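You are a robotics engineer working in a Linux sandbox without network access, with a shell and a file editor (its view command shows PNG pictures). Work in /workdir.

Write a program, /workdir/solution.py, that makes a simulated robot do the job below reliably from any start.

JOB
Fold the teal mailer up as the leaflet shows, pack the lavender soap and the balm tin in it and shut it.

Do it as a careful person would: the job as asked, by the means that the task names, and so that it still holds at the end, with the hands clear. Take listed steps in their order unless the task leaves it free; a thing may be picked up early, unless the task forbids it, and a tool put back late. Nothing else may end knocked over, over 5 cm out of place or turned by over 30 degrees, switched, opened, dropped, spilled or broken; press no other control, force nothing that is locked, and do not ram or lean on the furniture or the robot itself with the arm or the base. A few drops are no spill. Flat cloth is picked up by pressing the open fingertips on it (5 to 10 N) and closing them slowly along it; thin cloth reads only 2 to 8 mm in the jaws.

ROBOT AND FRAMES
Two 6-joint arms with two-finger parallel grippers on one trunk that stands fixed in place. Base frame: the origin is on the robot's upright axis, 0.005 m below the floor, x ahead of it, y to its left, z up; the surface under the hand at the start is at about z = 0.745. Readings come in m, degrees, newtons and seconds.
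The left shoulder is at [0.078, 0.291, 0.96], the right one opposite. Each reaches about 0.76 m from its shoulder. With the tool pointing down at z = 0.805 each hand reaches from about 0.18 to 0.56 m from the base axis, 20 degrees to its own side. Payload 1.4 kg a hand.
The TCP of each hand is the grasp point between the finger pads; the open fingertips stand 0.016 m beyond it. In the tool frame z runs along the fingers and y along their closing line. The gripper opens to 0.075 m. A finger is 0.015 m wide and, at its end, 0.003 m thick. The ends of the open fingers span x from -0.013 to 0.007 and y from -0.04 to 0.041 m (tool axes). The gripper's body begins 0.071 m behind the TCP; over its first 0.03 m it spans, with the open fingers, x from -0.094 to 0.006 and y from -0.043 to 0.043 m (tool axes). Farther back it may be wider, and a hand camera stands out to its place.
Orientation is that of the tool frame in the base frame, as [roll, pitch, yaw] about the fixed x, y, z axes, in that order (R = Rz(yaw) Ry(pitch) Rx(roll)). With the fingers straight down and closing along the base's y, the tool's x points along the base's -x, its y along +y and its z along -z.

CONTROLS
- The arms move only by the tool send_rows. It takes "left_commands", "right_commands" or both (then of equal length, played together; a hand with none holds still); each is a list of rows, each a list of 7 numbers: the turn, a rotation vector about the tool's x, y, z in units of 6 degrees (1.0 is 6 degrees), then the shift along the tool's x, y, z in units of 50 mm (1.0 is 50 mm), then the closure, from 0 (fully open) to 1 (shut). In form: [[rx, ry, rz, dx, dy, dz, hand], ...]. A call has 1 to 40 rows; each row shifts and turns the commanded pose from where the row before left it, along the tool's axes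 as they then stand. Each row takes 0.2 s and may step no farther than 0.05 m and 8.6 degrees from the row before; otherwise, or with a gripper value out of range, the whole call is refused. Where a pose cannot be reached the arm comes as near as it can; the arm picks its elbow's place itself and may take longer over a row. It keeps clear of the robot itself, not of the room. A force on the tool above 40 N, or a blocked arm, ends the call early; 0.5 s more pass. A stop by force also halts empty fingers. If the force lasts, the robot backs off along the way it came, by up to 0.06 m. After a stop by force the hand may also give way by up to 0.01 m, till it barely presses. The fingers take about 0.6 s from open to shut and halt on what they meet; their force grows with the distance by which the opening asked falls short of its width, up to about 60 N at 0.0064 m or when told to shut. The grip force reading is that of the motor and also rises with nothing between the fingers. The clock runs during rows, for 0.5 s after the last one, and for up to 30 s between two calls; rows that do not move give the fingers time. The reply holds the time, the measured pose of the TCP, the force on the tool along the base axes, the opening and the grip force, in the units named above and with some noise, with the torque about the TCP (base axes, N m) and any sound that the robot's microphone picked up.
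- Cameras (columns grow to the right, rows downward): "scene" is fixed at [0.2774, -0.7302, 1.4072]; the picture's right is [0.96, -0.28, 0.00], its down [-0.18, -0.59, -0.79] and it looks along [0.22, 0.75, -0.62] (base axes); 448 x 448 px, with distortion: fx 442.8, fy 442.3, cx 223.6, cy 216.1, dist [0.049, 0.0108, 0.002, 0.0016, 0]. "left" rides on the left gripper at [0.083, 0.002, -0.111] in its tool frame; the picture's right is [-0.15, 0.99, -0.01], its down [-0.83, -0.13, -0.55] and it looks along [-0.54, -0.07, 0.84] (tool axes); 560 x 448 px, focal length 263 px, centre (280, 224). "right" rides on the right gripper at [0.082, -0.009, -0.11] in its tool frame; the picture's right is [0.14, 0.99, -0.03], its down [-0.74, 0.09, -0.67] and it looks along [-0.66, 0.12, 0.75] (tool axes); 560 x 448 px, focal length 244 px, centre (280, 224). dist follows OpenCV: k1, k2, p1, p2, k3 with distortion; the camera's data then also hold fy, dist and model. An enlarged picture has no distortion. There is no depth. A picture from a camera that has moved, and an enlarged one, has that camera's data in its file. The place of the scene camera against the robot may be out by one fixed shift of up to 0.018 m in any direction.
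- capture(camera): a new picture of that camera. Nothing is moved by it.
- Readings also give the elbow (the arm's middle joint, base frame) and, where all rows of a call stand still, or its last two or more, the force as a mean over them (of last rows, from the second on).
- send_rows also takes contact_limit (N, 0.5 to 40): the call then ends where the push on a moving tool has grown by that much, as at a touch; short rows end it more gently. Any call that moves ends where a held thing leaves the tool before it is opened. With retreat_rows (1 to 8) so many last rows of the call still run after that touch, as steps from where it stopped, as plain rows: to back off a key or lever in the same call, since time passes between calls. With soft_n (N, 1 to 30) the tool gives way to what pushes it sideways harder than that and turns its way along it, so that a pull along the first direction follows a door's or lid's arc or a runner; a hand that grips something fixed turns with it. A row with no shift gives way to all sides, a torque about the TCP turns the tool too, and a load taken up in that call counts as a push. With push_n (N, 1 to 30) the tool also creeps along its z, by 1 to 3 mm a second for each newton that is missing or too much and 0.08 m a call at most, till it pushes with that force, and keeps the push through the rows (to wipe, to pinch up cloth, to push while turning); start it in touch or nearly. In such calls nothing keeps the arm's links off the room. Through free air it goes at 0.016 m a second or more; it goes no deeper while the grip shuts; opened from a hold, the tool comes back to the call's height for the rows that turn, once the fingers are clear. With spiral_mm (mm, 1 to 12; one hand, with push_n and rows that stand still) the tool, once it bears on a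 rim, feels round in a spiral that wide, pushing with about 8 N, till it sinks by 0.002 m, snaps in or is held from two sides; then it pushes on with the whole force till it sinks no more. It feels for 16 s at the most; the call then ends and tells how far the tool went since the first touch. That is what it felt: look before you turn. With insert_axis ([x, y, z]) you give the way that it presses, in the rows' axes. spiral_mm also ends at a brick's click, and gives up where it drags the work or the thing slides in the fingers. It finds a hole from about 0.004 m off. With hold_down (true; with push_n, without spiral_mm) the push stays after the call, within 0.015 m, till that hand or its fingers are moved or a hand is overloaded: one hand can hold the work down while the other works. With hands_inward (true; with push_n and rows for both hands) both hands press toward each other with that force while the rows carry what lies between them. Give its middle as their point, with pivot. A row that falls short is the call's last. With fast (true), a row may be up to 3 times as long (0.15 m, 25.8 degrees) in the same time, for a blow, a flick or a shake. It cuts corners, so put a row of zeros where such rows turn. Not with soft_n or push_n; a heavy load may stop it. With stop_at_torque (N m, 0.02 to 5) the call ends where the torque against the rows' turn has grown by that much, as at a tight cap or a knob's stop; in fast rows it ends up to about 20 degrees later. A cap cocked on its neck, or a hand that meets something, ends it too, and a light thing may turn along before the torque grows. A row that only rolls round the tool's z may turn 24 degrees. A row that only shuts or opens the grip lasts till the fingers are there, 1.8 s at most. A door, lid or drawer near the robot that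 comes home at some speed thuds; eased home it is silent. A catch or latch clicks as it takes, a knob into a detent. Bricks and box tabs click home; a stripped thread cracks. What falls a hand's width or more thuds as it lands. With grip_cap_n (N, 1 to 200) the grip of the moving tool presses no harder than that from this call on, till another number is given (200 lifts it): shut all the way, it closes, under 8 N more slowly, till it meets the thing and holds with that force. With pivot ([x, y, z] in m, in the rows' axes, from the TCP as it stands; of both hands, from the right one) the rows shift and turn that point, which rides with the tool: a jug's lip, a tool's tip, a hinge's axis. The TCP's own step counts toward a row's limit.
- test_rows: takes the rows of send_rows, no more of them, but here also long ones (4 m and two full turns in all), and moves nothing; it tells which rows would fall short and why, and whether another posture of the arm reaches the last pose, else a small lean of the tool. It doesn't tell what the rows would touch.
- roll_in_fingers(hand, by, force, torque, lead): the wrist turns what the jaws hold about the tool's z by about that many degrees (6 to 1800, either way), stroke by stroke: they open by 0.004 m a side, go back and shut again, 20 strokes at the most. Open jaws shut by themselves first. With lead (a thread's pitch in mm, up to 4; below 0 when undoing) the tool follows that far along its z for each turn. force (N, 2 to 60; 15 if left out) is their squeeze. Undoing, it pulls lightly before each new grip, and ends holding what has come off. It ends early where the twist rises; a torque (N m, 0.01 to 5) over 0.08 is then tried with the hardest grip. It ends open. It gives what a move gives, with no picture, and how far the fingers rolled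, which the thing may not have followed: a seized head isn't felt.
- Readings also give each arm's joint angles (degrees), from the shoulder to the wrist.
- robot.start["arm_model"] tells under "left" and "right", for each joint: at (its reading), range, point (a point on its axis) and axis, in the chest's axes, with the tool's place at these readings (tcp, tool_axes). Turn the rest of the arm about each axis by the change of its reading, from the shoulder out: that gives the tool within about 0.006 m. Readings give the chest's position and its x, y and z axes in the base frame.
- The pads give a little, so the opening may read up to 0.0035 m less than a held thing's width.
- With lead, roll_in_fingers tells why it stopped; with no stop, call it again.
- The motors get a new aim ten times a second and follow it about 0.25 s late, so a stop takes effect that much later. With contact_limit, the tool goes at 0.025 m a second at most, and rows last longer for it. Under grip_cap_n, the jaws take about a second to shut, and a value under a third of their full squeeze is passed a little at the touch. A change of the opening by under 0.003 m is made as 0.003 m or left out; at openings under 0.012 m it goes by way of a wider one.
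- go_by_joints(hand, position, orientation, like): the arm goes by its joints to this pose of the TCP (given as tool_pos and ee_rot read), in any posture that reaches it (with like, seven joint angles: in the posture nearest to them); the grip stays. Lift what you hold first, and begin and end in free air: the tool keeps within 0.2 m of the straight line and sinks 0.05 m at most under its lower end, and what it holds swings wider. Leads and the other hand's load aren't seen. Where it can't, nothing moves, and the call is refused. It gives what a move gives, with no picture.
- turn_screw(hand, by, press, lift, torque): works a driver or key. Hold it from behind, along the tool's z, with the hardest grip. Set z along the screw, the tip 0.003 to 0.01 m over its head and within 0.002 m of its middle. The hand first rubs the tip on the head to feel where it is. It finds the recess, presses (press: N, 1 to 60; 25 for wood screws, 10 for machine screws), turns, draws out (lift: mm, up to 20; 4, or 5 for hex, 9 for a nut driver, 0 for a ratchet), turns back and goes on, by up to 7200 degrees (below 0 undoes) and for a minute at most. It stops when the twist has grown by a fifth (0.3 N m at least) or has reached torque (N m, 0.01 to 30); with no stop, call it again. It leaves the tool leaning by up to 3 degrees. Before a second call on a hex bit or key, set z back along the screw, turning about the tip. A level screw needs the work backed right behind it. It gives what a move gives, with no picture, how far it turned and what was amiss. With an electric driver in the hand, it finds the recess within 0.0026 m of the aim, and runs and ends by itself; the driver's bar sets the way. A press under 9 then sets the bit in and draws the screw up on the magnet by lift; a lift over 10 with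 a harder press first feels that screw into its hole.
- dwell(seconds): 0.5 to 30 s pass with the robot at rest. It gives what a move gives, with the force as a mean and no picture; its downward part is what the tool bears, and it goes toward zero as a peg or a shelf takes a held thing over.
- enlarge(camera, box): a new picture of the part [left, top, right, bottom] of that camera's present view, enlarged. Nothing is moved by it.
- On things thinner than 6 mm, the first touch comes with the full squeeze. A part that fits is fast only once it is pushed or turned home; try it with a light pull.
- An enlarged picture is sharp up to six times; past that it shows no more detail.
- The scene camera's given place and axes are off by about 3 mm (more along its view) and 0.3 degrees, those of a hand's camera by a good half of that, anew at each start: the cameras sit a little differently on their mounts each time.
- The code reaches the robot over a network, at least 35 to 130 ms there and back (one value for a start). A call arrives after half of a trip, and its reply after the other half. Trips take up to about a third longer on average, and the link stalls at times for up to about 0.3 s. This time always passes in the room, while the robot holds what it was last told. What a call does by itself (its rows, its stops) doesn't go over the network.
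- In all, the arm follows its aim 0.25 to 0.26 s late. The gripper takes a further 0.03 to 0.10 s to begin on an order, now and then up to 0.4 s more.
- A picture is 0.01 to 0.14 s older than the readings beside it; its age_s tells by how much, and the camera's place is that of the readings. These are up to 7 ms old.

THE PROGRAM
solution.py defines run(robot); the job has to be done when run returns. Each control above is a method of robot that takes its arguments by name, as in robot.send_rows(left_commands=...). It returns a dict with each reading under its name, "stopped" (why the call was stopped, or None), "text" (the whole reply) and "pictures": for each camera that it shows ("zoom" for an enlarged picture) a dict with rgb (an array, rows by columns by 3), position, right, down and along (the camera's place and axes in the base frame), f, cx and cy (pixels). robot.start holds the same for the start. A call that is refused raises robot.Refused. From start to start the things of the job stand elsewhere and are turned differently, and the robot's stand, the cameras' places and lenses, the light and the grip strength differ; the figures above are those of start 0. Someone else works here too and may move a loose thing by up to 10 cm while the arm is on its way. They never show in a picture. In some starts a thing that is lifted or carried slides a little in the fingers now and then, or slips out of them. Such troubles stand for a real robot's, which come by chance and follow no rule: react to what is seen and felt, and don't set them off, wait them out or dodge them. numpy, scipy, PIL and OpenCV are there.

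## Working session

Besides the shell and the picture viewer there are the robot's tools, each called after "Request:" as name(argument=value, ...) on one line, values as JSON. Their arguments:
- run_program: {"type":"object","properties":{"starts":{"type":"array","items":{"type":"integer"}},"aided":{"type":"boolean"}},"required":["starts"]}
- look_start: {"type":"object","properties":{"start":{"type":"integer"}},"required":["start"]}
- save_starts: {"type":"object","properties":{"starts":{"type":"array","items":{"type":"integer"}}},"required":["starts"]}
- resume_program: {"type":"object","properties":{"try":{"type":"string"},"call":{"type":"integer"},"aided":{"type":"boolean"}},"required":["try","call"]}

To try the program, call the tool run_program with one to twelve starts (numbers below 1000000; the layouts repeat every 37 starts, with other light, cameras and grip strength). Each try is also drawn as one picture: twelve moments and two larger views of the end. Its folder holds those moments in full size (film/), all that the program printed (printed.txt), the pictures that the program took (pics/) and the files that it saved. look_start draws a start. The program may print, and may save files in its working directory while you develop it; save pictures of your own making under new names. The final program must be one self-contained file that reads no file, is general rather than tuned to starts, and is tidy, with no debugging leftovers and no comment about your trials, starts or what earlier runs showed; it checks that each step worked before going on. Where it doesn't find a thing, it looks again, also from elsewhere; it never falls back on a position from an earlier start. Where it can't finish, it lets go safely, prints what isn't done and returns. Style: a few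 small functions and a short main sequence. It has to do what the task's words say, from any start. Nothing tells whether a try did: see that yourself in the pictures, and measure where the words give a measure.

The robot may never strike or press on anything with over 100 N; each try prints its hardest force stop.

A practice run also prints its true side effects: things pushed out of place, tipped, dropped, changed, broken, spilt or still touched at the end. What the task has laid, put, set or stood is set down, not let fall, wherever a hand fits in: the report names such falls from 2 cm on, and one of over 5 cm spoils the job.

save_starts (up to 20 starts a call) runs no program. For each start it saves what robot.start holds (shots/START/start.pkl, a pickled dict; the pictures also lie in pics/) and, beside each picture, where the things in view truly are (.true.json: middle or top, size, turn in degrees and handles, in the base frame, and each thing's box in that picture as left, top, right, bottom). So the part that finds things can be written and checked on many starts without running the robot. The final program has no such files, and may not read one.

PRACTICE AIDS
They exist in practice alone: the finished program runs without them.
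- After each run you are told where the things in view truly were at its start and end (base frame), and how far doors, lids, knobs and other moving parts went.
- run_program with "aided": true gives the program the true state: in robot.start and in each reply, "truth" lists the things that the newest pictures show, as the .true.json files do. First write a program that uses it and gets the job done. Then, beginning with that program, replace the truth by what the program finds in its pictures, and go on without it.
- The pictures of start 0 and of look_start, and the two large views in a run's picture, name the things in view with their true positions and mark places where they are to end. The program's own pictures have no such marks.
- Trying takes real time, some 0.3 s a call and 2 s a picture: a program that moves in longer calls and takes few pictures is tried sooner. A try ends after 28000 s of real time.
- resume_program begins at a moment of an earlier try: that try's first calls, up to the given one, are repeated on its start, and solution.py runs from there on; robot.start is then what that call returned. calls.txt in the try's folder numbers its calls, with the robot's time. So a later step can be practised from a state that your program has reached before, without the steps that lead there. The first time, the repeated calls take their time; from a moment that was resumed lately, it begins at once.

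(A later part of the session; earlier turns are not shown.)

```bash
cd /workdir && sed -n 1,400p src/e_ops.py
```

```text
# ---------------------------------------------------------------- steps

def reaching(arm, tip, gap=None, force=ZERO):
    """A waypoint with the fingers down, leaning out from the shoulder as far as the reach asks."""
    out = (tip - arm.points[0]) * [1, 1, 0]
    lean = np.clip((np.linalg.norm(out) - 0.34) / 0.3, 0, 0.65)
    return Way(tip, tool(lean * unit(out) - np.sqrt(1 - lean ** 2) * Z, -out), gap, force)


def back_off(way, distance):
    """The waypoint drawn back along its fingers (mm)."""
    return Way(way.tip - way.axes[:, 2] * distance * MM, way.axes, way.gap)


def raised(way, height):
    return Way(way.tip + height * MM * Z, way.axes, way.gap)


def park(rig, *hands):
    """Takes these hands out of the way, with their cameras on the working place."""
    rig.swing_both({hand: [Way(np.array([0.3, 0.28 * s, 0.935]), tool([0.25, -0.6 * s, -1], s * Y - 1.3 * X), 0)]
                    for hand, s in SIDE.items() if hand in hands})


def holds_card(arm):
    return 1.3 < arm.opening < 4.5


def grips_card(rig, hand, force):
    rig.jaws(hand, 0, grip_cap_n=force)
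    return holds_card(rig[hand])


# Poses for looking: x, y toward the hand's side, height, the camera's heading, and the leans inward and ahead.
INTO_BOX = (0.36, 0.03, 0.13, 90, 0, 0)
OVER_EARS = (0.38, 0.14, 0.13, 245, 10, 0)
BLANK_OUTLOOKS = [(0.37, 0.22, 0.14, 180, 45, 0), (0.42, 0.12, 0.12, 170, 25, 15), (0.33, 0.15, 0.15, 120, 0, 0),
                  (0.42, 0.2, 0.16, 70, 25, 0), INTO_BOX, (0.32, 0.05, 0.14, 150, 0, 15),
                  (0.4, -0.02, 0.13, 200, 20, 20), (0.33, 0.06, 0.13, 190, -25, 15)]
SEARCH_OUTLOOKS = [(0.3, 0.33, 0.22, 180, 0, -10), (0.44, 0.45, 0.2, 200, 0, 0), (0.48, 0.25, 0.2, 130, 0, 10), INTO_BOX]
PACKING_LEAN = 30
BERTH = {"soap": -32, "tin": 29}


def view_from(rig, eyes, hand, outlook):
    s, (x, y, height, heading, inward, ahead) = SIDE[hand], outlook
    axes = rot(X, -s * inward) @ rot(Y, -ahead) @ tool(-Z, rot(Z, s * heading) @ X)
    rig.swing(hand, Way(np.array([x, s * y, eyes.floor + height]), axes, 0))
    return eyes.view(hand)


@checked("the blank is not seen well enough")
def survey(rig, eyes, outlooks):
    """Finds the blank, and calibrates the arms on pictures of it."""
    box = eyes.find_blank()
    views = eyes.views(box.at(0, 80), 0.3)
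    for hand in SIDE:
        views += [view_from(rig, eyes, hand, outlook) for outlook in outlooks]
        park(rig, hand)
    return eyes.look(box).apart(box)[0] < 8 and eyes.calibrate(views)


def front_hand(box):
    return "left" if np.cos(np.radians(box.yaw)) < 0 else "right"


def route(box):
    """The stages by which the blank gets to the middle, with its lid to one side."""
    turn = wrap(90 + SIDE[front_hand(box)] * 75 - box.yaw)
    stages = []
    for yaw in np.linspace(box.yaw, box.yaw + turn, int(abs(turn) / 55) + 2)[1:]:
        span = SPOTS @ rot(Z, yaw).T
        stages.append(Mailer(box.centre * Z + 0.365 * X - (span.max(0) + span.min(0)) / 2, yaw))
    return stages


def tracks(box, goal):
    """The ways of the blank's spots as it slides to the goal."""
    return np.array([box.centre + t * (goal.centre - box.centre) + SPOTS @ rot(Z, box.yaw + t * wrap(goal.yaw - box.yaw)).T
                     for t in np.linspace(0, 1, 9)])


def slide(rig, box, goal):
    """Drags the flat blank under a fingertip of each hand, set as far apart as they can be."""
    ways = tracks(box, goal)
    stray = np.maximum(np.abs(ways[..., 0] - 0.41).max(0) - 0.1, 0)
    paths = {}
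    for hand, s in SIDE.items():
        tips = ways[:, np.argmax(s * ways[4, :, 1] - 5 * stray)]
        paths[hand] = [reaching(rig[hand], tip, 0, 4.5 * unit(ahead + 1e-6) - 8 * Z)
                       for tip, ahead in zip(tips, np.gradient(tips, axis=0))]
    rig.swing_both({hand: [raised(path[0], 90)] for hand, path in paths.items()})
    rig.move_both({hand: [raised(path[0], height) for height in (12, 6, 0)] for hand, path in paths.items()})
    rig.move_both(paths, step=12)
    rig.move_both({hand: [raised(rig[hand].now, height) for height in (-4, 4, 60)] for hand in SIDE})
    park(rig, *SIDE)


def lined_up(box):
    return (route(box)[0].apart(box) < [18, 6]).all()


@checked("the blank does not slide into place", 8)
def line_up(rig, eyes):
    """Slides the blank to the middle, with its lid to one side."""
    if not lined_up(eyes.box):
        slide(rig, eyes.box, route(eyes.box)[0])
        eyes.find_blank()
    return lined_up(eyes.box)


def hold_down(rig, hand, way):
    rig.swing(hand, raised(way, 110))
    rig.move(hand, raised(way, 10))
    rig.move(hand, raised(way, 0), way._replace(force=way.force * Z), step=4)


def let_go(rig, hand, height=110):
    rig.move(hand, *[raised(rig[hand].now, h) for h in (-3, 5, height)])


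def pry(rig, hand, holder, crease, edge, angle, push):
    """Presses a fingertip against a flat flap's edge and lifts it about its crease."""
    out = unit(edge - crease)
    axis = np.cross(out, Z)
    axes = tool(-Z, -np.sign(axis[0]) * axis)
    foot = edge - 1.5 * MM * Z
    beside = Way(foot + 7 * MM * out, axes, 0)
    rig.swing(hand, raised(beside, 70))
    rig.move(hand, raised(beside, 10), step=12)
    rig.settle(hand)
    rig.move(hand, beside, beside._replace(force=-Z), step=2)
    foot = foot - 0.32 * push * MM * out
    rig.move_both({hand: [Way(beside.tip - 4 * MM * out, force=-3 * out - Z), Way(foot, force=-push * out - Z)],
                   OTHER[hand]: [holder, holder._replace(force=holder.force + 0.4 * push * out)]}, step=1)
    arc = [Way(crease + rot(axis, a) @ (foot - crease), rot(axis, a / 3) @ axes, 0,
               push * rot(axis, a) @ (min(a / 30, 0.33) * Z - out)) for a in np.linspace(0, angle, 30)]
    rig.move(hand, *arc, step=3)
    tip = rig[hand].now.tip
    rig.move(hand, Way(tip), Way(tip + 30 * MM * unit(tip - crease)), step=10)


def face_grip(box, panel, s, x, y, z=0, gap=0, lean=0.36):
    """The jaws across a panel at the front or the lid's end, coming over its free edge from side s."""
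    near = s * X
    return Way(box.at(x, y, z, panel), box.axes(panel) @ tool(-np.sign(y) * Y - lean * near, near), gap)


def front_grip(box, s, angle, z=0, gap=0):
    return face_grip(box.folded({"front": angle}), "front", s, -28 * s, -91, z, gap)


def grip_front(rig, box, hand):
    """Gets a finger under the front wall's lifted edge and grips it; tells whether the jaws hold it."""
    s = SIDE[hand]
    grip = front_grip(box, s, 30, 8, 30)
    path = [Way(box.at(-20 * s, y, z), grip.axes, 30) for y, z in ((-142, 63), (-127, 19), (-120, 15), (-100, 15), (-92, 29))]
    rig.move(hand, *path[:2])
    rig.settle(hand)
    rig.move(hand, *path[2:], grip, step=6)
    if grips_card(rig, hand, 40):
        return True
    rig.move(hand, grip, *path[::-1], step=10)
    return False


@checked("the front wall cannot be gripped", 4)
def take_front(rig, eyes, hand):
    """Pries the front wall up and grips it, while the other hand holds the base down."""
    line_up(rig, eyes)
    box, x, held = eyes.box, -28 * SIDE[hand], False
    holder = Way(box.at(x, 0), box.axes() @ rot(X, -40) @ tool(-Z, SIDE[hand] * X), 0, -26 * Z)
    hold_down(rig, OTHER[hand], holder)
    if eyes.look(box).apart(box)[0] < 15:
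        pry(rig, hand, holder, eyes.box.at(x, -56.5), eyes.box.at(x, -121.5), 45, 14)
        held = grip_front(rig, eyes.look(eyes.box.folded({"front": 15})), hand)
    let_go(rig, OTHER[hand])
    park(rig, *([OTHER[hand]] if held else SIDE))
    return held


def raise_front(rig, eyes, hand):
    """Folds the front wall far over, so that it stays up, and turns the blank by it."""
    take_front(rig, eyes, hand)
    s, z = SIDE[hand], eyes.box.centre[2]
    box = Mailer([0.365, 0.07 * s, z], 90 + 65 * s)
    rig.move(hand, front_grip(box, s, 35), step=8, turn=3)
    rig.move(hand, *[front_grip(box, s, angle)._replace(force=-4 * Z) for angle in (*range(35, 156, 10), *range(140, 79, -20))])
    box = Mailer([0.365, 0.045 * s, z], 90 + 103 * s, {"front": 72})
    rig.move(hand, front_grip(box, s, 72), step=10, turn=4)
    require(holds_card(rig[hand]), "the front wall has slipped out of the jaws")
    eyes.look(box)


def lid_grip(box, s, back, lid, push=0, press=0, gap=0):
    """The jaws on the lid's corner, with the back wall and the lid folded so far."""
    bent = box.folded({"back": back, "lid": lid})
    return on_hinge(face_grip(bent, "lid", s, 42 * s, 212, 0, gap, 0.9), bent, push, press)


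@checked("the lid cannot be gripped")
def take_flat_lid(rig, eyes, hand):
    """Pries the lid's end up and grips it, while the other hand holds the front wall."""
    box, s = eyes.box, -SIDE[hand]
    pry(rig, hand, rig[OTHER[hand]].aim._replace(force=-6 * Z), box.at(-25 * s, 121.4), box.at(-25 * s, 290.3), 50, 6)
    box = eyes.look(box.folded({"lid": 15}))
    grip = lid_grip(box, s, 0, 25, gap=75)
    outside = grip._replace(tip=grip.tip + box.axes() @ [40 * s, 85, 0] * MM)
    path = [raised(outside, 40), raised(outside, 6), raised(grip, 6)]
    rig.swing(hand, path[0])
    rig.move(hand, *path, grip._replace(gap=20), step=12)
    if grips_card(rig, hand, 50):
        return True
    rig.move(hand, *path[::-1], step=12)
    park(rig, hand)
    eyes.look(box.folded({"lid": 5}))
    return False


def raise_back(rig, eyes, hand):
    """Folds the back wall far over by the lid, and keeps the lid; the other hand lets the front wall go."""
    take_flat_lid(rig, eyes, hand)
    box, s = eyes.box, -SIDE[hand]
    stages = [(10, 20, 2, 0), (20, 15, 6, 0), (30, 10, 9, 0), (45, 5, 9, 1), (60, 0, 8, 1), (90, 0, 5, 1), (105, 0, 5, 2),
              (120, -8, 5, 3), (135, -20, 4, 5), (145, -34, 2, 8), (125, -15, 1, 3), (100, -5, 0, 1), (76, 10, 0, 0)]
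    stays = [front_grip(box, s, np.interp(back, [74, 110], [72, 48]))
             ._replace(force=box.axes() @ [0, 0.4 * push * (back < 80), -3]) for back, _, push, _ in stages]
    rig.move_both({hand: [lid_grip(box, s, *stage) for stage in stages], OTHER[hand]: stays}, step=10)
    require(holds_card(rig[hand]), "the lid has slipped out of the jaws")
    release(rig, OTHER[hand])
    require(eyes.look(box.folded({"back": 79, "lid": 6})).folds["back"] > 55, "the back wall does not stand")


def release(rig, hand):
    rig.jaws(hand, 40)
    rig.move(hand, back_off(rig[hand].aim, 100))
    park(rig, hand)


def riding(way, box, panel):
    """Gives, for another state of the mailer, the waypoint of a hand that holds this panel so."""
    axes, origin = box.frame(panel)
    tip, held = axes.T @ (way.tip - origin), axes.T @ way.axes
    return lambda other: Way(other.at(*tip / MM, panel), other.axes(panel) @ held)


def loaded(way, force, point):
    """The waypoint with a force that acts through another point."""
    return way._replace(force=way.force + force, torque=way.torque + np.cross(point - way.tip, force))


def on_hinge(way, box, pull, press):
    """A waypoint of the hand on the lid that pulls the back wall's top forward and presses it down."""
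    return loaded(way, box.axes() @ [0, -pull, -press], box.at(0, 121.4, 0, "back"))


@checked("the lid cannot be gripped", 4)
def take_lid(rig, eyes, hand, x):
    """Grips the upright lid's corner, so far (mm) from its middle."""
    box = eyes.box
    way = face_grip(box, "lid", -SIDE[hand], -x * SIDE[hand], 212, 0, 45, 0.9)
    rig.swing(hand, back_off(way, 110))
    if holds_card(rig[OTHER[hand]]) or eyes.look(box).apart(box)[0] < 10:
        rig.move(hand, way, step=15)
        if grips_card(rig, hand, 50):
            return True
        rig.move(hand, way, back_off(way, 110))
    park(rig, hand)
    eyes.look(eyes.box)
    return False


def hand_over(rig, eyes, hand):
    """Takes the lid over from the other hand."""
    take_lid(rig, eyes, hand, 54)
    rig.move(OTHER[hand], rig[OTHER[hand]].now)
    release(rig, OTHER[hand])


@checked("the mailer does not get to the working place")
def square_up(rig, eyes, hand):
    """Carries the mailer by its lid to the working place, and holds it down there."""
    upright = {"back": 84, "lid": 3}
    goal = Mailer([0.385, 0, eyes.box.centre[2]], -90, {**eyes.box.folds, **upright})
    rig.move(hand, riding(rig[hand].now, eyes.box, "lid")(goal), step=10, turn=4)
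    require(holds_card(rig[hand]), "the lid has slipped out of the jaws")
    box = eyes.look(goal).folded(upright)
    way = riding(rig[hand].now, eyes.box, "lid")(box)
    rig.move(hand, way, on_hinge(way, box, 0, 4), step=5)
    return (eyes.look(box).apart(goal) < [22, 5]).all()


def ear_push(box, wall, s, angle):
    """The fingertips on an ear's outer face, low enough not to push its wall over."""
    ear = (wall + " ear", s)
    first, last = {"front": [(-85, 42, 6, 16), (-75, 40, -8, 0)], "back": [(97, 32, 2, 12), (84, 42, 36, 12)]}[wall]
    y, slope, swivel, tilt = np.add(first, np.subtract(last, first) * angle / 170)
    bent = box.folded({ear: angle, "front": np.interp(angle, [0, 15, 60, 150], [box.folds["front"], 80, 78, 66])})
    return Way(bent.at(s * max(128 - angle / 12, 122.5), y, -4, ear),
               box.axes() @ rot(X, tilt) @ rot(Z, -s * swivel) @ rot(Y, -s * slope) @ tool(-s * X, -Z), 0,
               np.interp(angle, [0, 15, 140, 170], [0, 2.3, 2.3, 3.5]) * bent.axes(ear) @ Z)


def sweep_ear(rig, box, hand, wall):
    """Folds an ear flat against its wall, from where it springs back to square."""
    s = -SIDE[hand]
    path = [ear_push(box, wall, s, angle) for angle in range(0, 171, 10)]
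    beside = path[0]._replace(tip=path[0].tip + box.axes() @ ([0, 14, 2] if wall == "back" else [0, -22, 2]) * MM)
    rig.swing(hand, beside._replace(tip=beside.tip + box.axes() @ [50 * s, 0, 45] * MM))
    rig.move(hand, raised(beside, 4), step=10)
    rig.settle(hand, within=2)
    if rig.move(hand, beside, *path, path[-1], step=8):
        rig.move(hand, *[Way(*way[:2]) for way in path[-2:5:-2]])
    rig.shift(hand, box.axes() @ [80 * s, 0, 35] * MM)


@checked("an ear does not stay folded")
def fold_ears(rig, eyes, hand):
    """Folds the two ears on this hand's side, while the other hand holds the lid."""
    square_up(rig, eyes, OTHER[hand])
    ears = {wall: (wall + " ear", -SIDE[hand]) for wall in ("back", "front")}
    for wall, ear in ears.items():
        if eyes.box.folds[ear] < 90:
            sweep_ear(rig, eyes.box, hand, wall)
    park(rig, hand)
    from_above = view_from(rig, eyes, hand, OVER_EARS)
    park(rig, hand)
    eyes.look(eyes.box.folded({"front": 57, **dict.fromkeys(ears.values(), 90)}), from_above)
    return all([eyes.judge(ear, 40, 20, 0) == 90 for ear in ears.values()])


def palm_on(box, point, lean, gap=None, force=ZERO):
    """The jaws astride a side of the box, with the palm's edge bearing on that point."""
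    axes = box.axes() @ rot(X, lean) @ tool(-Z, -Y)
    return loaded(Way(point - axes @ Arm.PALM, axes, gap), force, point)


def bearing(way, press):
    return loaded(way, -press * Z, way.tip + way.axes @ Arm.PALM)


def creep(rig, hand, ways, point, shift):
    """Goes through the waypoints only till a point that rides with the hand has made this shift."""
    arm = rig[hand]
    lever = arm.now.axes.T @ (point - arm.now.tip)
    for way in ways:
        if (arm.now.tip + arm.now.axes @ lever - point - shift) @ shift < 0:
            rig.move(hand, way)


def on_ear(box, s, angle, above=0, press=0):
    """The palm on a front ear's top, with the front wall at this angle."""
    bent = box.folded({"front": angle})
    point = bent.at(85 * s, -118, 10, "front") + above * MM * Z
    return palm_on(box, point, 50, 24, press * bent.axes("front") @ [0, 1, 0.3])


@checked("the front wall does not stand upright")
def stand_walls(rig, eyes, hand):
    """Drives the back wall upright by the lid and the front wall by its ear; gives the pose of the hand on the lid."""
    box, s, holder = eyes.box, -SIDE[hand], OTHER[hand]
    hold, upright = riding(rig[holder].now, box, "lid"), {"back": 91, "lid": -6}
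    rig.move(holder, on_hinge(hold(box), box, 1, 8), on_hinge(hold(box.folded(upright)), box, 2, 12), step=3)
    box = eyes.look(box.folded(upright)).folded(upright)
    lid, front = hold(box), np.clip(box.folds["front"], 55, 72)
    rig.swing(hand, on_ear(box, s, 80, 80))
    rig.move(hand, on_ear(box, s, 80, 25), on_ear(box, s, front, 10), step=12)
    rig.settle(hand, within=2)
    rig.move(hand, *[on_ear(box, s, front, 0, press) for press in (0, 3, 6)],
             *[on_ear(box, s, angle, 0, 11) for angle in np.linspace(front, 96, 8)], step=2)
    if (box.axes().T @ (rig[hand].aim.tip - rig[hand].now.tip) / MM < [99, 13, 8]).all():
        rig.move_both({hand: [on_ear(box, s, 96, 0, 12)] * 4, holder: [on_hinge(lid, box, 5, 12)] * 4})
        return lid
    rig.move(hand, rig[hand].now, on_ear(box, s, 70, 25), on_ear(box, s, 80, 80), step=10)
    park(rig, hand)
    eyes.look(box.folded({"front": 68}))


def clamp_ears(rig, eyes, hand):
    """Stands the front and the back wall just short of upright, and holds them so by their ears on one side."""
    lid = stand_walls(rig, eyes, hand)
    box, s, holder = eyes.box, -SIDE[hand], OTHER[hand]
    back = box.axes() @ Y * MM
    easing = [on_hinge(lid._replace(tip=lid.tip + k * back), box, max(4 - k / 2, 0), max(10 - k, 4)) for k in np.arange(0, 20, 0.5)]
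    creep(rig, holder, easing, box.at(0, 121.4, 0, "back"), 9.5 * back)
    creep(rig, hand, [on_ear(box, s, 94 - k, 0, max(10 - k, 4)) for k in np.arange(0, 24, 0.6)], box.at(85 * s, -44, 61),
          -2.5 * back)
    require(grips_card(rig, hand, 60), "the ears are not between the jaws")
    rig.move_both({hand: [bearing(rig[hand].now, 12)], holder: [rig[holder].now]})
    release(rig, holder)
    require(eyes.look(box.folded({"front": 87, "back": 87, "lid": -2})).folds["back"] > 76, "the back wall is not held")


def side_way(box, s, out, height, tilt, gap, lean=45, press=0):
    """The jaws across a side wall, with the inner fingertip so far out from its foot and so high (mm)."""
    upright = box.axes() @ rot(Y, s * tilt)
    tip = box.at(s * (88.3 + out), 20, height) + upright @ X * s * gap / 2 * MM
    return Way(tip, upright @ rot(X, lean) @ tool(-Z, -Y), gap, -press * Z)
```

```bash
cd /workdir && sed -n 400,760p src/e_ops.py
```

```text
    return Way(tip, upright @ rot(X, lean) @ tool(-Z, -Y), gap, -press * Z)


def slip_under(rig, box, hand, lifted, lowered):
    """Slips a finger under a side while the other hand lifts the mailer."""
    s, holder = -SIDE[hand], OTHER[hand]
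    rig.move(holder, lifted, step=10)
    rig.swing(hand, side_way(box, s, 170, 70, 50, 0, 25))
    rig.move(hand, side_way(box, s, 155, 7, 50, 0, 25))
    rig.settle(hand)
    rig.move(hand, side_way(box, s, 150, 5, 50, 0, 25), side_way(box, s, 115, 5, 50, 0, 25), step=8)
    rig.move(holder, lowered, step=10)


def roll_over(rig, box, hand):
    """Lifts a side with the finger under it, and rolls it up and over the ears."""
    s = -SIDE[hand]
    arc = [side_way(box, s, 113 * np.cos(np.radians(a)), 113 * np.sin(np.radians(a)), np.interp(a, [45, 85], [50, 25]), 0,
                    np.interp(a, [15, 45], [25, 45])) for a in range(15, 106, 10)]
    opening = [side_way(box, s, -29, 109, 25, gap) for gap in range(5, 76, 5)]
    rig.move(hand, *arc, *opening, step=10)
    rig.move(hand, *[side_way(box, s, *stage[:4], press=stage[4]) for stage in (
        (-42, 97, 25, 75, 2), (-50, 85, 25, 75, 3), (-53, 72, 25, 68, 3), (-53, 60, 22, 62, 3), (-51, 50, 18, 58, 3),
        (-47, 40, 13, 52, 2.5), (-41, 30, 8, 45, 2))], step=4)


def pinch_side(rig, box, hand):
    """Squeezes the inner wall against the outer one, following the jaws as they shut."""
    gap = rig.jaws(hand, 0, grip_cap_n=60)
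    for _ in range(20):
        if gap < 11:
            break
        rig.move(hand, *[side_way(box, -SIDE[hand], 1.5 - gap, 24, (gap - 9) / 5, gap, press=6)._replace(gap=0)] * 6, step=4)
        gap = rig[hand].opening
    require(7 < gap < 11, "an inner side wall does not roll down")


def on_ridge(box, hand, press, above=0):
    return palm_on(box, box.at(-84 * SIDE[hand], -38, 67 + above), 45, None, -press * Z)


def press_ridge(rig, box, hand):
    """Presses the rolled wall down with the palm, the jaws guiding it, till its tabs click into their slots."""
    for gap, most in ((9.7, 20), (9.4, 22), (9.7, 24), (9.1, 24)):
        rig.move(hand, rig[hand].now._replace(axes=on_ridge(box, hand, 0).axes))
        rig.jaws(hand, 13)
        rig.move(hand, on_ridge(box, hand, 0, 10), step=3)
        rig.jaws(hand, gap)
        rig.move(hand, *[on_ridge(box, hand, press) for press in range(0, most + 1, 2)], step=1.5)
        rig.wait(3)
        rig.move(hand, on_ridge(box, hand, 12))
        if rig.clicks:
            return rig.jaws(hand, 0)
        rig.move(hand, on_ridge(box, hand, 6), on_ridge(box, hand, 0))
    raise Failure("the tabs of a side wall do not click")


def seat_sides(rig, box):
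    """Presses both rolled walls fully home."""
    for hand in SIDE:
        rig.move(hand, on_ridge(box, hand, 6), on_ridge(box, hand, 0))
        rig.jaws(hand, 13)
    rig.move_both({hand: [on_ridge(box, hand, press) for press in (*range(0, 20, 2), *[20] * 8, 14, 7, 0)] for hand in SIDE})


def leave_side(rig, eyes, *hands):
    for hand in hands:
        rig.move(hand, rig[hand].now)
        rig.jaws(hand, 26)
        rig.shift(hand, eyes.box.axes() @ [0, -25, 75] * MM)
        park(rig, hand)
    eyes.look(eyes.box)


def latched(box, s):
    return box.folded({"front": 89, "back": 89, **{(name, s): 90 for name in ("front ear", "back ear", "outer", "top", "inner")}})


def fold_side(rig, eyes, hand):
    box, s, holder = eyes.box, -SIDE[hand], OTHER[hand]
    hold = riding(rig[holder].now, box, "base")
    rig.clicks = 0
    slip_under(rig, box, hand, bearing(hold(box.tipped(-90 * s * X, -s * Y, 6)), 12), bearing(hold(box), 12))
    roll_over(rig, box, hand)
    pinch_side(rig, box, hand)
    press_ridge(rig, box, hand)
    eyes.look(latched(box, s))


def fold_box(rig, eyes):
    first = front_hand(eyes.box)
    second = OTHER[first]
    raise_front(rig, eyes, first)
    raise_back(rig, eyes, second)
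    fold_ears(rig, eyes, first)
    hand_over(rig, eyes, first)
    fold_ears(rig, eyes, second)
    clamp_ears(rig, eyes, second)
    fold_side(rig, eyes, first)
    leave_side(rig, eyes, second)
    fold_side(rig, eyes, second)
    seat_sides(rig, eyes.box)
    leave_side(rig, eyes, first, second)


def find(rig, eyes, name):
    """Where a thing was seen last; if it is not known, the scene camera and then the hands search for it."""
    for y in (-0.3, 0.3):
        if not eyes.things[name]:
            eyes.notice(eyes.view("scene", np.array([0.4, y, eyes.floor]), 0.35), name)
    for outlook in SEARCH_OUTLOOKS:
        for hand in SIDE:
            if not eyes.things[name]:
                eyes.notice(view_from(rig, eyes, hand, outlook), name)
                park(rig, hand)
    if not eyes.things[name]:
        raise Failure(f"the {name} is not to be seen")
    return eyes.things[name]


def grasp(centre, heading, lean, gap=None):
    """The jaws round a thing that lies there, the hand leaning toward that heading."""
    return Way(centre + 8 * MM * Z, rot(Z, heading) @ rot(Y, lean) @ tool(-Z, X), gap)


def easiest_grasp(arm, name, thing):
    """The heading and the lean for taking a thing: square to it and as for packing, if the reach allows."""
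    if name == "soap":
        options = [(thing.yaw + end + skew, abs(skew) / 4) for end in (0, 180) for skew in (0, 10, -10, 20, -20)]
    else:
        options = [(180 + skew, abs(skew) / 100) for skew in range(-120, 121, 20)]

    def ease(heading, cost, lean):
        way = grasp(thing.centre, heading, lean)
        return min(10, *(arm.margin(*raised(way, height)[:2]) for height in (0, 70))) - cost - abs(lean - PACKING_LEAN) / 10

    heading, _, lean = max(((*option, lean) for option in options for lean in (0, 15, 30, 45)), key=lambda entry: ease(*entry))
    return heading, lean


def holds(arm):
    return 38 < arm.opening < 62


@checked("the soap or the tin cannot be gripped", 6)
def pick(rig, eyes, name):
    """Looks at a thing from close by and grips it; gives the hand and its lean."""
    thing = find(rig, eyes, name)
    hand = "left" if thing.centre[1] > 0 else "right"
    rig.swing(hand, raised(grasp(thing.centre, *easiest_grasp(rig[hand], name, thing), 75), 70))
    seen = eyes.notice(eyes.view(hand), name)
    if seen and np.linalg.norm(seen.centre - thing.centre) < 25 * MM:
        heading, lean = easiest_grasp(rig[hand], name, seen)
        way = grasp(seen.centre, heading, lean, 75)
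        rig.move(hand, raised(way, 30))
        rig.settle(hand, within=2)
        rig.move(hand, way, step=8)
        if rig[hand].now.tip[2] < way.tip[2] + 6 * MM:
            rig.jaws(hand, 0, grip_cap_n=25)
        if holds(rig[hand]):
            return hand, lean
        rig.jaws(hand, 75)
        rig.move(hand, raised(way, 90))
    park(rig, hand)


def put_down(rig, eyes, name, hand, way):
    """Carries what the hand holds low over the table, and sets it down."""
    width = rig[hand].opening
    rig.shift(hand, 18 * MM * Z, step=8)
    rig.move(hand, raised(way, 16), step=15)
    if holds(rig[hand]):
        rig.move(hand, way, step=4)
    rig.jaws(hand, min(width + 15, 75))
    rig.move(hand, raised(way, 70))
    eyes.notice(eyes.view(hand), name)
    park(rig, hand)


def room(place, box):
    """How far a place is from the blank's way to the middle, and from where the work is done."""
    stages = [box, *route(box)]
    swept = np.vstack([tracks(a, b).reshape(-1, 3) for a, b in zip(stages, stages[1:])])
    return min(np.linalg.norm(swept - place, axis=1).min() - 0.02, abs(place[1]) - 0.33)


@checked("the soap or the tin stays in the way", 5)
def set_aside(rig, eyes, name):
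    """Moves a thing out to its side of the table if it lies in the way."""
    def best_place(s):
        places = [np.array([x, s * y, eyes.floor]) for y in np.arange(0.4, 0.55, 0.02) for x in (0.47, 0.5, 0.44)]
        return max(places, key=lambda place: min(room(place, eyes.box), 0.07))

    def clear():
        centre = find(rig, eyes, name).centre
        return room(centre, eyes.box) > min(room(best_place(np.sign(centre[1])), eyes.box), 0.07) - 0.02

    if not clear():
        hand, lean = pick(rig, eyes, name)
        put_down(rig, eyes, name, hand, grasp(best_place(SIDE[hand]), 180, lean))
    return clear()


def lay_in(rig, box, hand, x):
    """Lifts what the hand holds over the wall, and sets it down in the box."""
    width, way = rig[hand].opening, grasp(box.at(x, 7, 1.5), box.yaw - 90, PACKING_LEAN)
    beside, over = Way(box.at(-SIDE[hand] * 170, -35, 105), way.axes), Way(box.at(x, -35, 105))
    rig.shift(hand, 18 * MM * Z, step=8)
    rig.move(hand, beside, step=20)
    if holds(rig[hand]):
        rig.move(hand, over, Way(box.at(x, 4, 80)), step=20)
        rig.settle(hand)
        if holds(rig[hand]):
            rig.move(hand, raised(way, 10), step=10)
            rig.move(hand, way, step=3)
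            rig.jaws(hand, width + 7)
        rig.move(hand, Way(box.at(x, -8, 75)), over, beside)


def push_home(rig, box, hand, name, thing):
    """Drags a thing that lies in the box to its place, under the fingertips."""
    top = grasp(thing.centre + (HEIGHT[name] - 5 * MM) * Z, box.yaw - 90, PACKING_LEAN, 0)
    goal = box.at(BERTH[name], 7) * [1, 1, 0] + top.tip * Z
    over = Way(box.at(0, -35, 115), top.axes, 0)
    rig.swing(hand, Way(box.at(-SIDE[hand] * 170, -35, 115), top.axes, 0))
    rig.move(hand, over, raised(top, 60), raised(top, 10), step=15)
    drag = 2.5 * unit(goal - top.tip) - 5 * Z
    rig.move(hand, top, top._replace(force=-5 * Z), top._replace(force=drag), Way(goal, force=drag), Way(goal), step=4)
    rig.move(hand, over)


def overhang(box, name, thing):
    """How far (mm) a thing reaches out of the room that the wings and the tuck leave free."""
    x, y, _ = box.axes().T @ (thing.centre - box.centre) / MM
    half = np.abs(rot(Z, thing.yaw - box.yaw)) @ [40, 25, 0] if name == "soap" else [26, 26]
    return max(abs(x + 4) + half[0] - 67, abs(y - 5) + half[1] - 54)


@checked("the soap or the tin does not get into the box", 6)
def pack(rig, eyes, name):
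    """Puts a thing into the box, and looks where it has come to lie."""
    thing = find(rig, eyes, name)
    if overhang(eyes.box, name, thing) < 35:
        hand = "right"
        push_home(rig, eyes.box, hand, name, thing)
    else:
        hand, lean = pick(rig, eyes, name)
        if lean != PACKING_LEAN:
            put_down(rig, eyes, name, hand, grasp(np.array([0.46, 0.33 * SIDE[hand], eyes.floor]), 180, lean))
            return False
        lay_in(rig, eyes.look(eyes.box), hand, BERTH[name])
    thing = eyes.notice(view_from(rig, eyes, hand, INTO_BOX), name)
    park(rig, hand)
    return thing and overhang(eyes.look(eyes.box), name, thing) < 0


def wing_way(box, s, x, depth, gap=0, force=ZERO):
    """The jaws across the lid from its side, with the front fingertip so far before it (mm)."""
    return Way(box.at(s * x, 190, depth - gap / 2, "lid"), box.axes("lid") @ tool(-s * X - Y, Y), gap,
               box.axes("lid") @ force)


def pinch_wing(rig, box, hand):
    """Sweeps a wing in, and pinches it flat on the lid so that it stays folded."""
    s = -SIDE[hand]
    arc = [wing_way(box, s, *(77 * X + rot(Y, -a) @ [46, 0, -4])[::2], 0, 3.3 * np.clip(a / 15, 0, 1) * rot(Y, -s * a) @ Z)
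           for a in range(-15, 136, 15)]
    rig.swing(hand, back_off(arc[0], 60))
    rig.move(hand, *arc, step=8)
    rig.move(hand, wing_way(box, s, 120, 36), wing_way(box, s, 120, 36, 44))
    rig.move(hand, wing_way(box, s, 80, 36, 44, -s * X), wing_way(box, s, 52, 36, 44, -s * X), step=8)
    rig.move(hand, *[wing_way(box, s, 52, gap - 3, gap) for gap in range(40, 7, -4)], grip_cap_n=60)
    require(rig.jaws(hand, 0) > 4, "a wing does not fold")


def leave_wing(rig, box, hand):
    s = -SIDE[hand]
    clear = wing_way(box, s, 115, 35, 40)
    rig.move(hand, *[wing_way(box, s, 44 + gap / 2, gap - 5, gap) for gap in range(12, 41, 4)], clear, step=10)
    rig.move(hand, back_off(clear, 60))


def turn_by_lid(rig, eyes, hand, yaw, lid):
    """Turns the box with the hand that holds its lid, and then holds it down."""
    goal = Mailer([0.395, 0, eyes.box.centre[2]], yaw, {**eyes.box.folds, "lid": lid})
    rig.move(hand, rig[hand].now, riding(rig[hand].now, eyes.box, "lid")(goal), step=8, turn=3)
    box = eyes.look(goal)
    rig.move(hand, on_hinge(rig[hand].now, box, 0, 8))
    return box


def fold_wings(rig, eyes):
    """Folds both wings; the right hand keeps its hold on the lid."""
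    take_lid(rig, eyes, "left", 48)
    eyes.look(eyes.box)
    box = turn_by_lid(rig, eyes, "left", -80, 4)
    pinch_wing(rig, box, "right")
    rig.move("left", rig["left"].now)
    release(rig, "left")
    eyes.look(box.folded({("wing", 1): 172}))
    box = turn_by_lid(rig, eyes, "right", -93, 4)
    pinch_wing(rig, box, "left")
    leave_wing(rig, box, "left")
    park(rig, "left")
    eyes.look(box.folded({("wing", -1): 95}))


def tuck_push(box, lid, tuck, reach, force):
    """The left fingertips on the tuck's outer face, so far from its crease (mm)."""
    bent = box.folded({"lid": lid, "tuck": tuck})
    axes = box.axes() @ rot(X, np.interp(lid + tuck, [90, 190], [-20, 30])) @ tool(X - Z, -X)
    return Way(bent.at(-5, 231.1 + reach, -4, "tuck"), axes, 0, force * bent.axes("tuck") @ Z)


def lid_push(box, angle, height=5, force=0, reach=84):
    return Way(box.folded({"lid": angle}).at(-5, 121.4 + reach, -height, "lid"), box.axes() @ tool(X - Z, -X), 0, -force * Z)


def tuck_in(rig, eyes):
    """Folds the tuck and lowers the lid till the tuck is behind the front wall."""
    box = turn_by_lid(rig, eyes, "right", -68, 4)
    grip = riding(rig["right"].aim, box, "lid")

    def hold(angle):
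        return on_hinge(grip(box.folded({"lid": angle}))._replace(torque=0.2 * box.axes() @ X), box, 0, 8)

    rig.move("right", hold(20), hold(40), step=8)
    box = eyes.look(box.folded({"lid": 40}))
    grip = riding(rig["right"].now, box, "lid")
    stages = [(40, angle, 49, 4.5 * (angle > 0)) for angle in range(-15, 121, 15)]
    stages += [(46, 124, 47, 4.5), (52, 122, 42, 4.5), (58, 120, 36, 4.5), (64, 114, 30, 4), (69, 106, 24, 2), (69, 80, 24, 0)]
    arc = [tuck_push(box, *stage) for stage in stages]
    rig.swing("left", back_off(arc[0], 80))
    rig.move("left", arc[0])
    rig.move_both({"left": arc, "right": [loaded(hold(stage[0]), -way.force, way.tip) for stage, way in zip(stages, arc)]},
                  step=7)
    rig.move("left", raised(arc[-1], 50), lid_push(box, 69, 30))
    eyes.look(box.folded({"lid": 69, "tuck": 104}))


def press_lid(rig, eyes):
    box = eyes.box
    lid = box.folds["lid"]
    rig.move("left", lid_push(box, lid, 25, 0, 15))
    rig.move("left", *[lid_push(box, lid, 5, force, 15) for force in (0, 5, 10)], step=5)
    way = rig["right"].now
    rig.move("right", *[Way(back_off(way, out).tip + (gap - 6) / 2 * MM * box.axes("lid") @ Z, way.axes, gap)
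                        for out, gap in ((0, 6), (0, 14), (0, 14), (0, 14), (18, 20), (36, 25), (80, 25))], step=6)
    park(rig, "right")
    box = eyes.look(box.folded({("wing", 1): 102}))
    rig.move("left", lid_push(box, lid, 5, 0, 15), lid_push(box, lid, 25, 0, 15), lid_push(box, lid, 25))
    rig.move("left", *[lid_push(box, angle, 5, 4) for angle in (80, 85, 90)],
             *[lid_push(box, 90, 5, force) for force in (6, 9, 12, 12, 12, 12, 6, 0)], lid_push(box, 90, 25), step=5)
    rig.move("left", back_off(lid_push(box, 90, 25), 110))
    park(rig, "left")
    require(eyes.look(box.folded({"lid": 90, "tuck": 90})).folds["lid"] > 80, "the lid does not stay shut")
```

```bash
cd /workdir && ls; ls tries 2>/dev/null | tail -5; cat dev/full.py dev/droptest.py solution.py; cat dev/sm dev/lg; cat dev/de.py | head -150
```

```text
bak
dev
pics
runs
shots
solution.py
src
start0
tmp
import sys; sys.path.insert(0,'/workdir/dev')
from de import *
def run(robot):
    chain(robot)
from de import *
def dropper(d,plan):
    """plan: list per lay_in call of (index of move after which to drop, shift mm in box frame, turn deg about z) or None"""
    f=sol.lay_in; rig=d.rig; plan=list(plan)
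    def w(rig,box,hand,x):
        p=plan.pop(0) if plan else None; mv=rig.move; n=[0]
        def move(h,*a,**k):
            r=mv(h,*a,**k); n[0]+=1
            if p and n[0]==p[0]:
                at=rig[h].aim; mv(h,Way(at.tip+box.axes()@np.array(p[1])*MM,matrix(box.axes()@np.radians(p[2]))@at.axes)); rig.jaws(h,62); rig.wait(1); mv(h,at); rig.jaws(h,0); d.capture(camera=h); d.log('dropped'); print({k:(v['centre'],v['yaw'],v['tilt']) for k,v in d.T.items() if k in TN.values()}); d.snap('drop',at=box.centre,w=.3)
            return r
        rig.move=move
        try: f(rig,box,hand,x)
        finally: del rig.move
    sol.lay_in=w
import sys; sys.path.insert(0,'/workdir/dev')
from droptest import *
def run(robot):
    chain(robot,'114_start17/f',upto='g',pre=lambda d:dropper(d,[(2,[0,0,0],[0,0,0]),(3,[45,0,0],[0,0,0]),(2,[0,0,0],[0,0,0]),(3,[20,-15,0],[0,0,0])]))
#!/usr/bin/env python3
# sm N : only anomalies + state at marks of the last N runs
import sys,re,glob,os
def tidy(t):
    t=re.sub(r' (o|t|i|fe|be)[+-](8[6-9]|9[0-4])(?=\s|$)','',t).replace('array','').replace(' t0 ',' '); return re.sub(r' +',' ',t)
for d in sorted(glob.glob('/workdir/runs/*'),key=lambda p:[int(x) for x in re.findall(r'\d+',p)])[-int(sys.argv[1]):]:
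    t=open(d+'/log.txt').read() if os.path.exists(d+'/log.txt') else ''
    t=re.sub(r'\n +(scene|left|right) .*','',t); t=re.sub(r'\n +look',' |',t); out=[]; last=''; marks=''; J=''
    for l in t.split('\n'):
        if l.startswith('MARK'): marks+=' '+l.split('/')[1].replace(' call ','')
        elif l.startswith('judge'): J+=' '+l.split(' ',2)[2].strip('[]')
        elif 'click' in l and 'stopped' not in l and 'EXC' not in l: marks+='*'*l.count('click')
        elif 'calibrated' in l:
            if 'False' in l: out.append(l)
        elif 'notice' in l:
            if re.search(r'(left|right) None',l): marks+='?'
        elif ' box[' in l and ' exc ' not in l and '] . ' not in l:
            last=l; e=l.split('|')[1] if '|' in l else 'd[0 0 0] dy0'; n=[float(x) for x in re.findall(r'-?\d+\.?\d*',e)[:4]]
            bad=max(map(abs,n[:2]))>4.5 or abs(n[3])>1.6 or any(abs(int(a)-int(b))>(6 if k[0] in 'BL' else 15) for k,a,b in re.findall(r'([A-Z]|[a-z]+[+-])(-?\d+)/(-?\d+)',e))
            if bad: out.append(l)
            elif 'clamp_ears' in l: marks+='('+' '.join(re.findall(r' [FB]\d+',l.split('|')[0])).strip()+')'
        elif l.strip():
            if l.startswith('EXC') and last not in out: out.append(last)
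            out.append(l.replace(' (the readings are from after the stop)','').replace('; the commanded pose is now the measured one','')[:220])
    print('===',os.path.basename(d),tidy(marks),'J',J)
    for l in out+([] if 'EXC' in t else ['END '+last.split('|')[0]]): print(tidy(l))
#!/usr/bin/env python3
# lg N [from-mark] : logs of the last N runs, compact
import sys,re,glob,os
for d in sorted(glob.glob('/workdir/runs/*'),key=lambda p:[int(x) for x in re.findall(r'\d+',p)])[-int(sys.argv[1]) if len(sys.argv)>1 else -1:]:
    t=open(d+'/log.txt').read() if os.path.exists(d+'/log.txt') else ''
    t=re.sub(r'\n +(scene|left|right) .*','',t); t=re.sub(r'\n +look',' |',t); t=re.sub(r'\nMARK \S+/(\w+) call (\d+)',r'  <\1 \2>',t)
    t=re.sub(r' (o|t|i|fe|be)[+-](8[7-9]|9[0-3])(?=\s)','',t).replace('array','').replace(' t0 ',' '); t=re.sub(r' +',' ',t)
    if len(sys.argv)>2:
        m=re.search(r'<%s \d+>'%sys.argv[2],t)
        if m: t=t[m.start():]
    print('===',os.path.basename(d)); print(t.rstrip())
# dev: real Eyes with comparison against truth
from dbg import *
import time
TN={'soap':'lavender soap','tin':'balm tin'}
_vi=View.__init__
def vi(self,picture,arm=None):
    _vi(self,picture,arm); self.picture=picture
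View.__init__=vi
def pack_view(v): return (v.picture,v.arm and v.arm.name,v.q,v.heading)
def diff(b,t,g=None):
    o=f"d{(t.axes().T@(b.centre-t.centre)*1000).round(1)} dy{wrap(b.yaw-t.yaw):.1f} "
    return ' '.join(o.split())+' '+' '.join(f"{short(k)}{b.folds[k]:.0f}/{t.folds[k]:.0f}" for k in CREASES if abs(b.folds[k]-t.folds[k])>2.5)
class DevEyes(Eyes):
    cheat=False; gauge=(np.zeros(3),0,np.zeros(3)); nl=0
    def truth(s):
        d=s.rig.robot
        if 'teal mailer' not in d.T: return None
        t=d.box(); dc,dy,c0=s.gauge
        return Mailer(c0+dc+rot(Z,dy)@(t.centre-c0),t.yaw+dy,t.folds)
    def views(s,*a):
        s.last=super().views(*a); return s.last
    def calibrate(s,views):
        d=s.rig.robot; t0=time.time(); rec=dict(views=[pack_view(v) for v in views],box=s.box,errors=s.errors,cov=s.covariance)
        pickle.dump(rec,open(f'cal{d.n}.pk','wb'))
        ok=super().calibrate(views); s.gauge=DevEyes.gauge; t=s.truth()
        print(f'[{d.n}] calibrated {ok}',t and diff(s.box,t))
        for k,p in s.PARTS.items(): print('    ',k,' '.join(f'{v:.2f}' for v in s.errors[p]))
        if t: s.gauge=(s.box.centre-t.centre,wrap(s.box.yaw-t.yaw),t.centre)
        s.calibrated=True; return ok
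    def look(s,expected,*a,**k):
        d=s.rig.robot; before=s.box; b=super().look(expected,*a,**k); t=s.truth(); who=sys._getframe(1).f_code.co_name
        if not s.__dict__.get('calibrated',d.n>60): pass
        elif t:
            d.log(who); print('      look',diff(b,t))
            pickle.dump(dict(views=[pack_view(v) for v in s.latest],doubt=[v.doubt for v in s.latest],errors=s.errors,before=before,expected=expected,truth=t,tilt=d.T['teal mailer']['tilt'],who=who,hands={h:(s.rig[h].now,s.rig[h].opening) for h in SIDE}),open(f'look{d.n:04d}.pk','wb'))
            if s.cheat: s.box=Mailer(np.r_[t.centre[:2],before.centre[2]],t.yaw,t.folds)
        else: print(f"[{d.n}] {who} box{(b.centre*1000).round().astype(int)} y{b.yaw:.0f} "+' '.join(f"{short(k)}{v:.0f}" for k,v in b.folds.items() if abs(v)>2.5))
        return s.box
    def judge(s,k,*a):
        print('judge',short(k),[round(s.agreement(s.box.folded({k:x}))-s.agreement(s.box)) for x in a[:2]]); return super().judge(k,*a)
    def notice(s,view,name):
        th=super().notice(view,name); d=s.rig.robot; t=d.T.get(TN[name])
        print(f'[{d.n}] notice',name,view.arm and view.arm.name,th and ((th.centre[:2]*1000).round(),round(th.yaw)),t and (t['centre'],t['yaw'],t['tilt']))
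        if not th and view.arm: pickle.dump(dict(view=pack_view(view),errors=s.errors,floor=s.floor,name=name),open(f'miss{d.n:04d}.pk','wb'))
        return th
def begin(robot,state=None,cheat=False):
    d=Spy(robot,state); eyes=DevEyes.__new__(DevEyes)
    if state: eyes.__dict__.update(d.mem['eyes']); eyes.rig=d.rig
    else: eyes.__init__(d.rig)
    eyes.cheat=cheat; d.eyes=eyes
    return d,d.rig,eyes
def mark(d,name):
    d.mem['eyes']={k:v for k,v in d.eyes.__dict__.items() if k not in('rig','last','latest')}; d.mark(name)
def steps(rig,eyes):
    S=sol; m=rig.robot.mem; A=rig,eyes; h=lambda:m['h']; o=lambda:OTHER[m['h']]
    def front(): m['h']=front_hand(eyes.box); S.raise_front(*A,h())
    return dict(a=lambda:S.lay_out(*A),b=front,c=lambda:S.raise_back(*A,o()),d=lambda:(S.fold_ears(*A,h()),S.hand_over(*A,h()),S.fold_ears(*A,o())),
        e=lambda:(S.clamp_ears(*A,o()),S.fold_side(*A,h())),f=lambda:(S.leave_side(*A,o()),S.fold_side(*A,o()),S.leave_side(*A,h(),o())),
        g=lambda:S.pack_both(*A),h=lambda:S.fold_wings(*A),i=lambda:S.tuck_in(*A),j=lambda:S.press_lid(*A))
def chain(robot,state=None,upto='z',cheat=False,pre=None):
    import traceback
    d,rig,eyes=begin(robot,state,cheat)
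    if pre: pre(d)
    try:
        for k,f in steps(rig,eyes).items():
            if (state[-1] if state else '')<k<=upto: f(); mark(d,k); d.snap(k,at=eyes.box.centre+.05*Z,w=.25 if k<'e' else .17)
    except Exception as e:
        print('EXC',repr(e),[f'{f.name}:{f.lineno}' for f in traceback.extract_tb(e.__traceback__)[1:]]); d.log('exc',list(SIDE)); d.snap('exc',at=eyes.box.centre+.05*Z,w=.25)
    return d
def tab(d,hand,tag=''):
    s=-SIDE[hand]; b=d.eyes.truth(); o,t,i=np.radians([b.folds[n,s] for n in('outer','top','inner')]); a=d.rig[hand]
    p=88.3+65*np.exp(1j*o)+6.7*np.exp(1j*(o+t))+66*np.exp(1j*(o+t+i)); R=b.axes().T
    key=np.array([p.real/.3,p.imag/.25,b.folds['front']/2,b.folds['back']/2,a.opening/.5,a.force[2]/10])
    if np.abs(key-d.mem.get('tab',0)).max()<1 and not tag.startswith('!'): return
    d.mem['tab']=key
    ax=R@a.now.axes; tilt=np.degrees(np.arcsin(ax[2,1]*np.sign(ax[0,1])*-s)); yw=np.degrees(np.arcsin(ax[1,1]*np.sign(ax[0,1])*s))
    print(' '.join(f"[{d.n}] {tag} tab {p.real:.1f},{p.imag:.1f} o{np.degrees(o):.1f} t{np.degrees(t):.0f} F{b.folds['front']:.0f} B{b.folds['back']:.0f} g{a.opening:.1f}/{d.r[hand+'_finger_force']:.0f}N tip{(R@(a.now.tip-b.centre)*1000*[s,1,1]).round().astype(int)} f{(R@a.force*[s,1,1]).round().astype(int)}".split()).replace('[ ','['))

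def tabtrace(d,*names,chunk=40):
    for n in names:
        def w(rig,box,hand,*a,f=getattr(sol,n),n=n):
            old=d.chunk; d.chunk=chunk; d.hook=lambda:tab(d,hand,n[:5])
            try: return f(rig,box,hand,*a)
            finally: d.hook=None; d.chunk=old
        setattr(sol,n,w)
```

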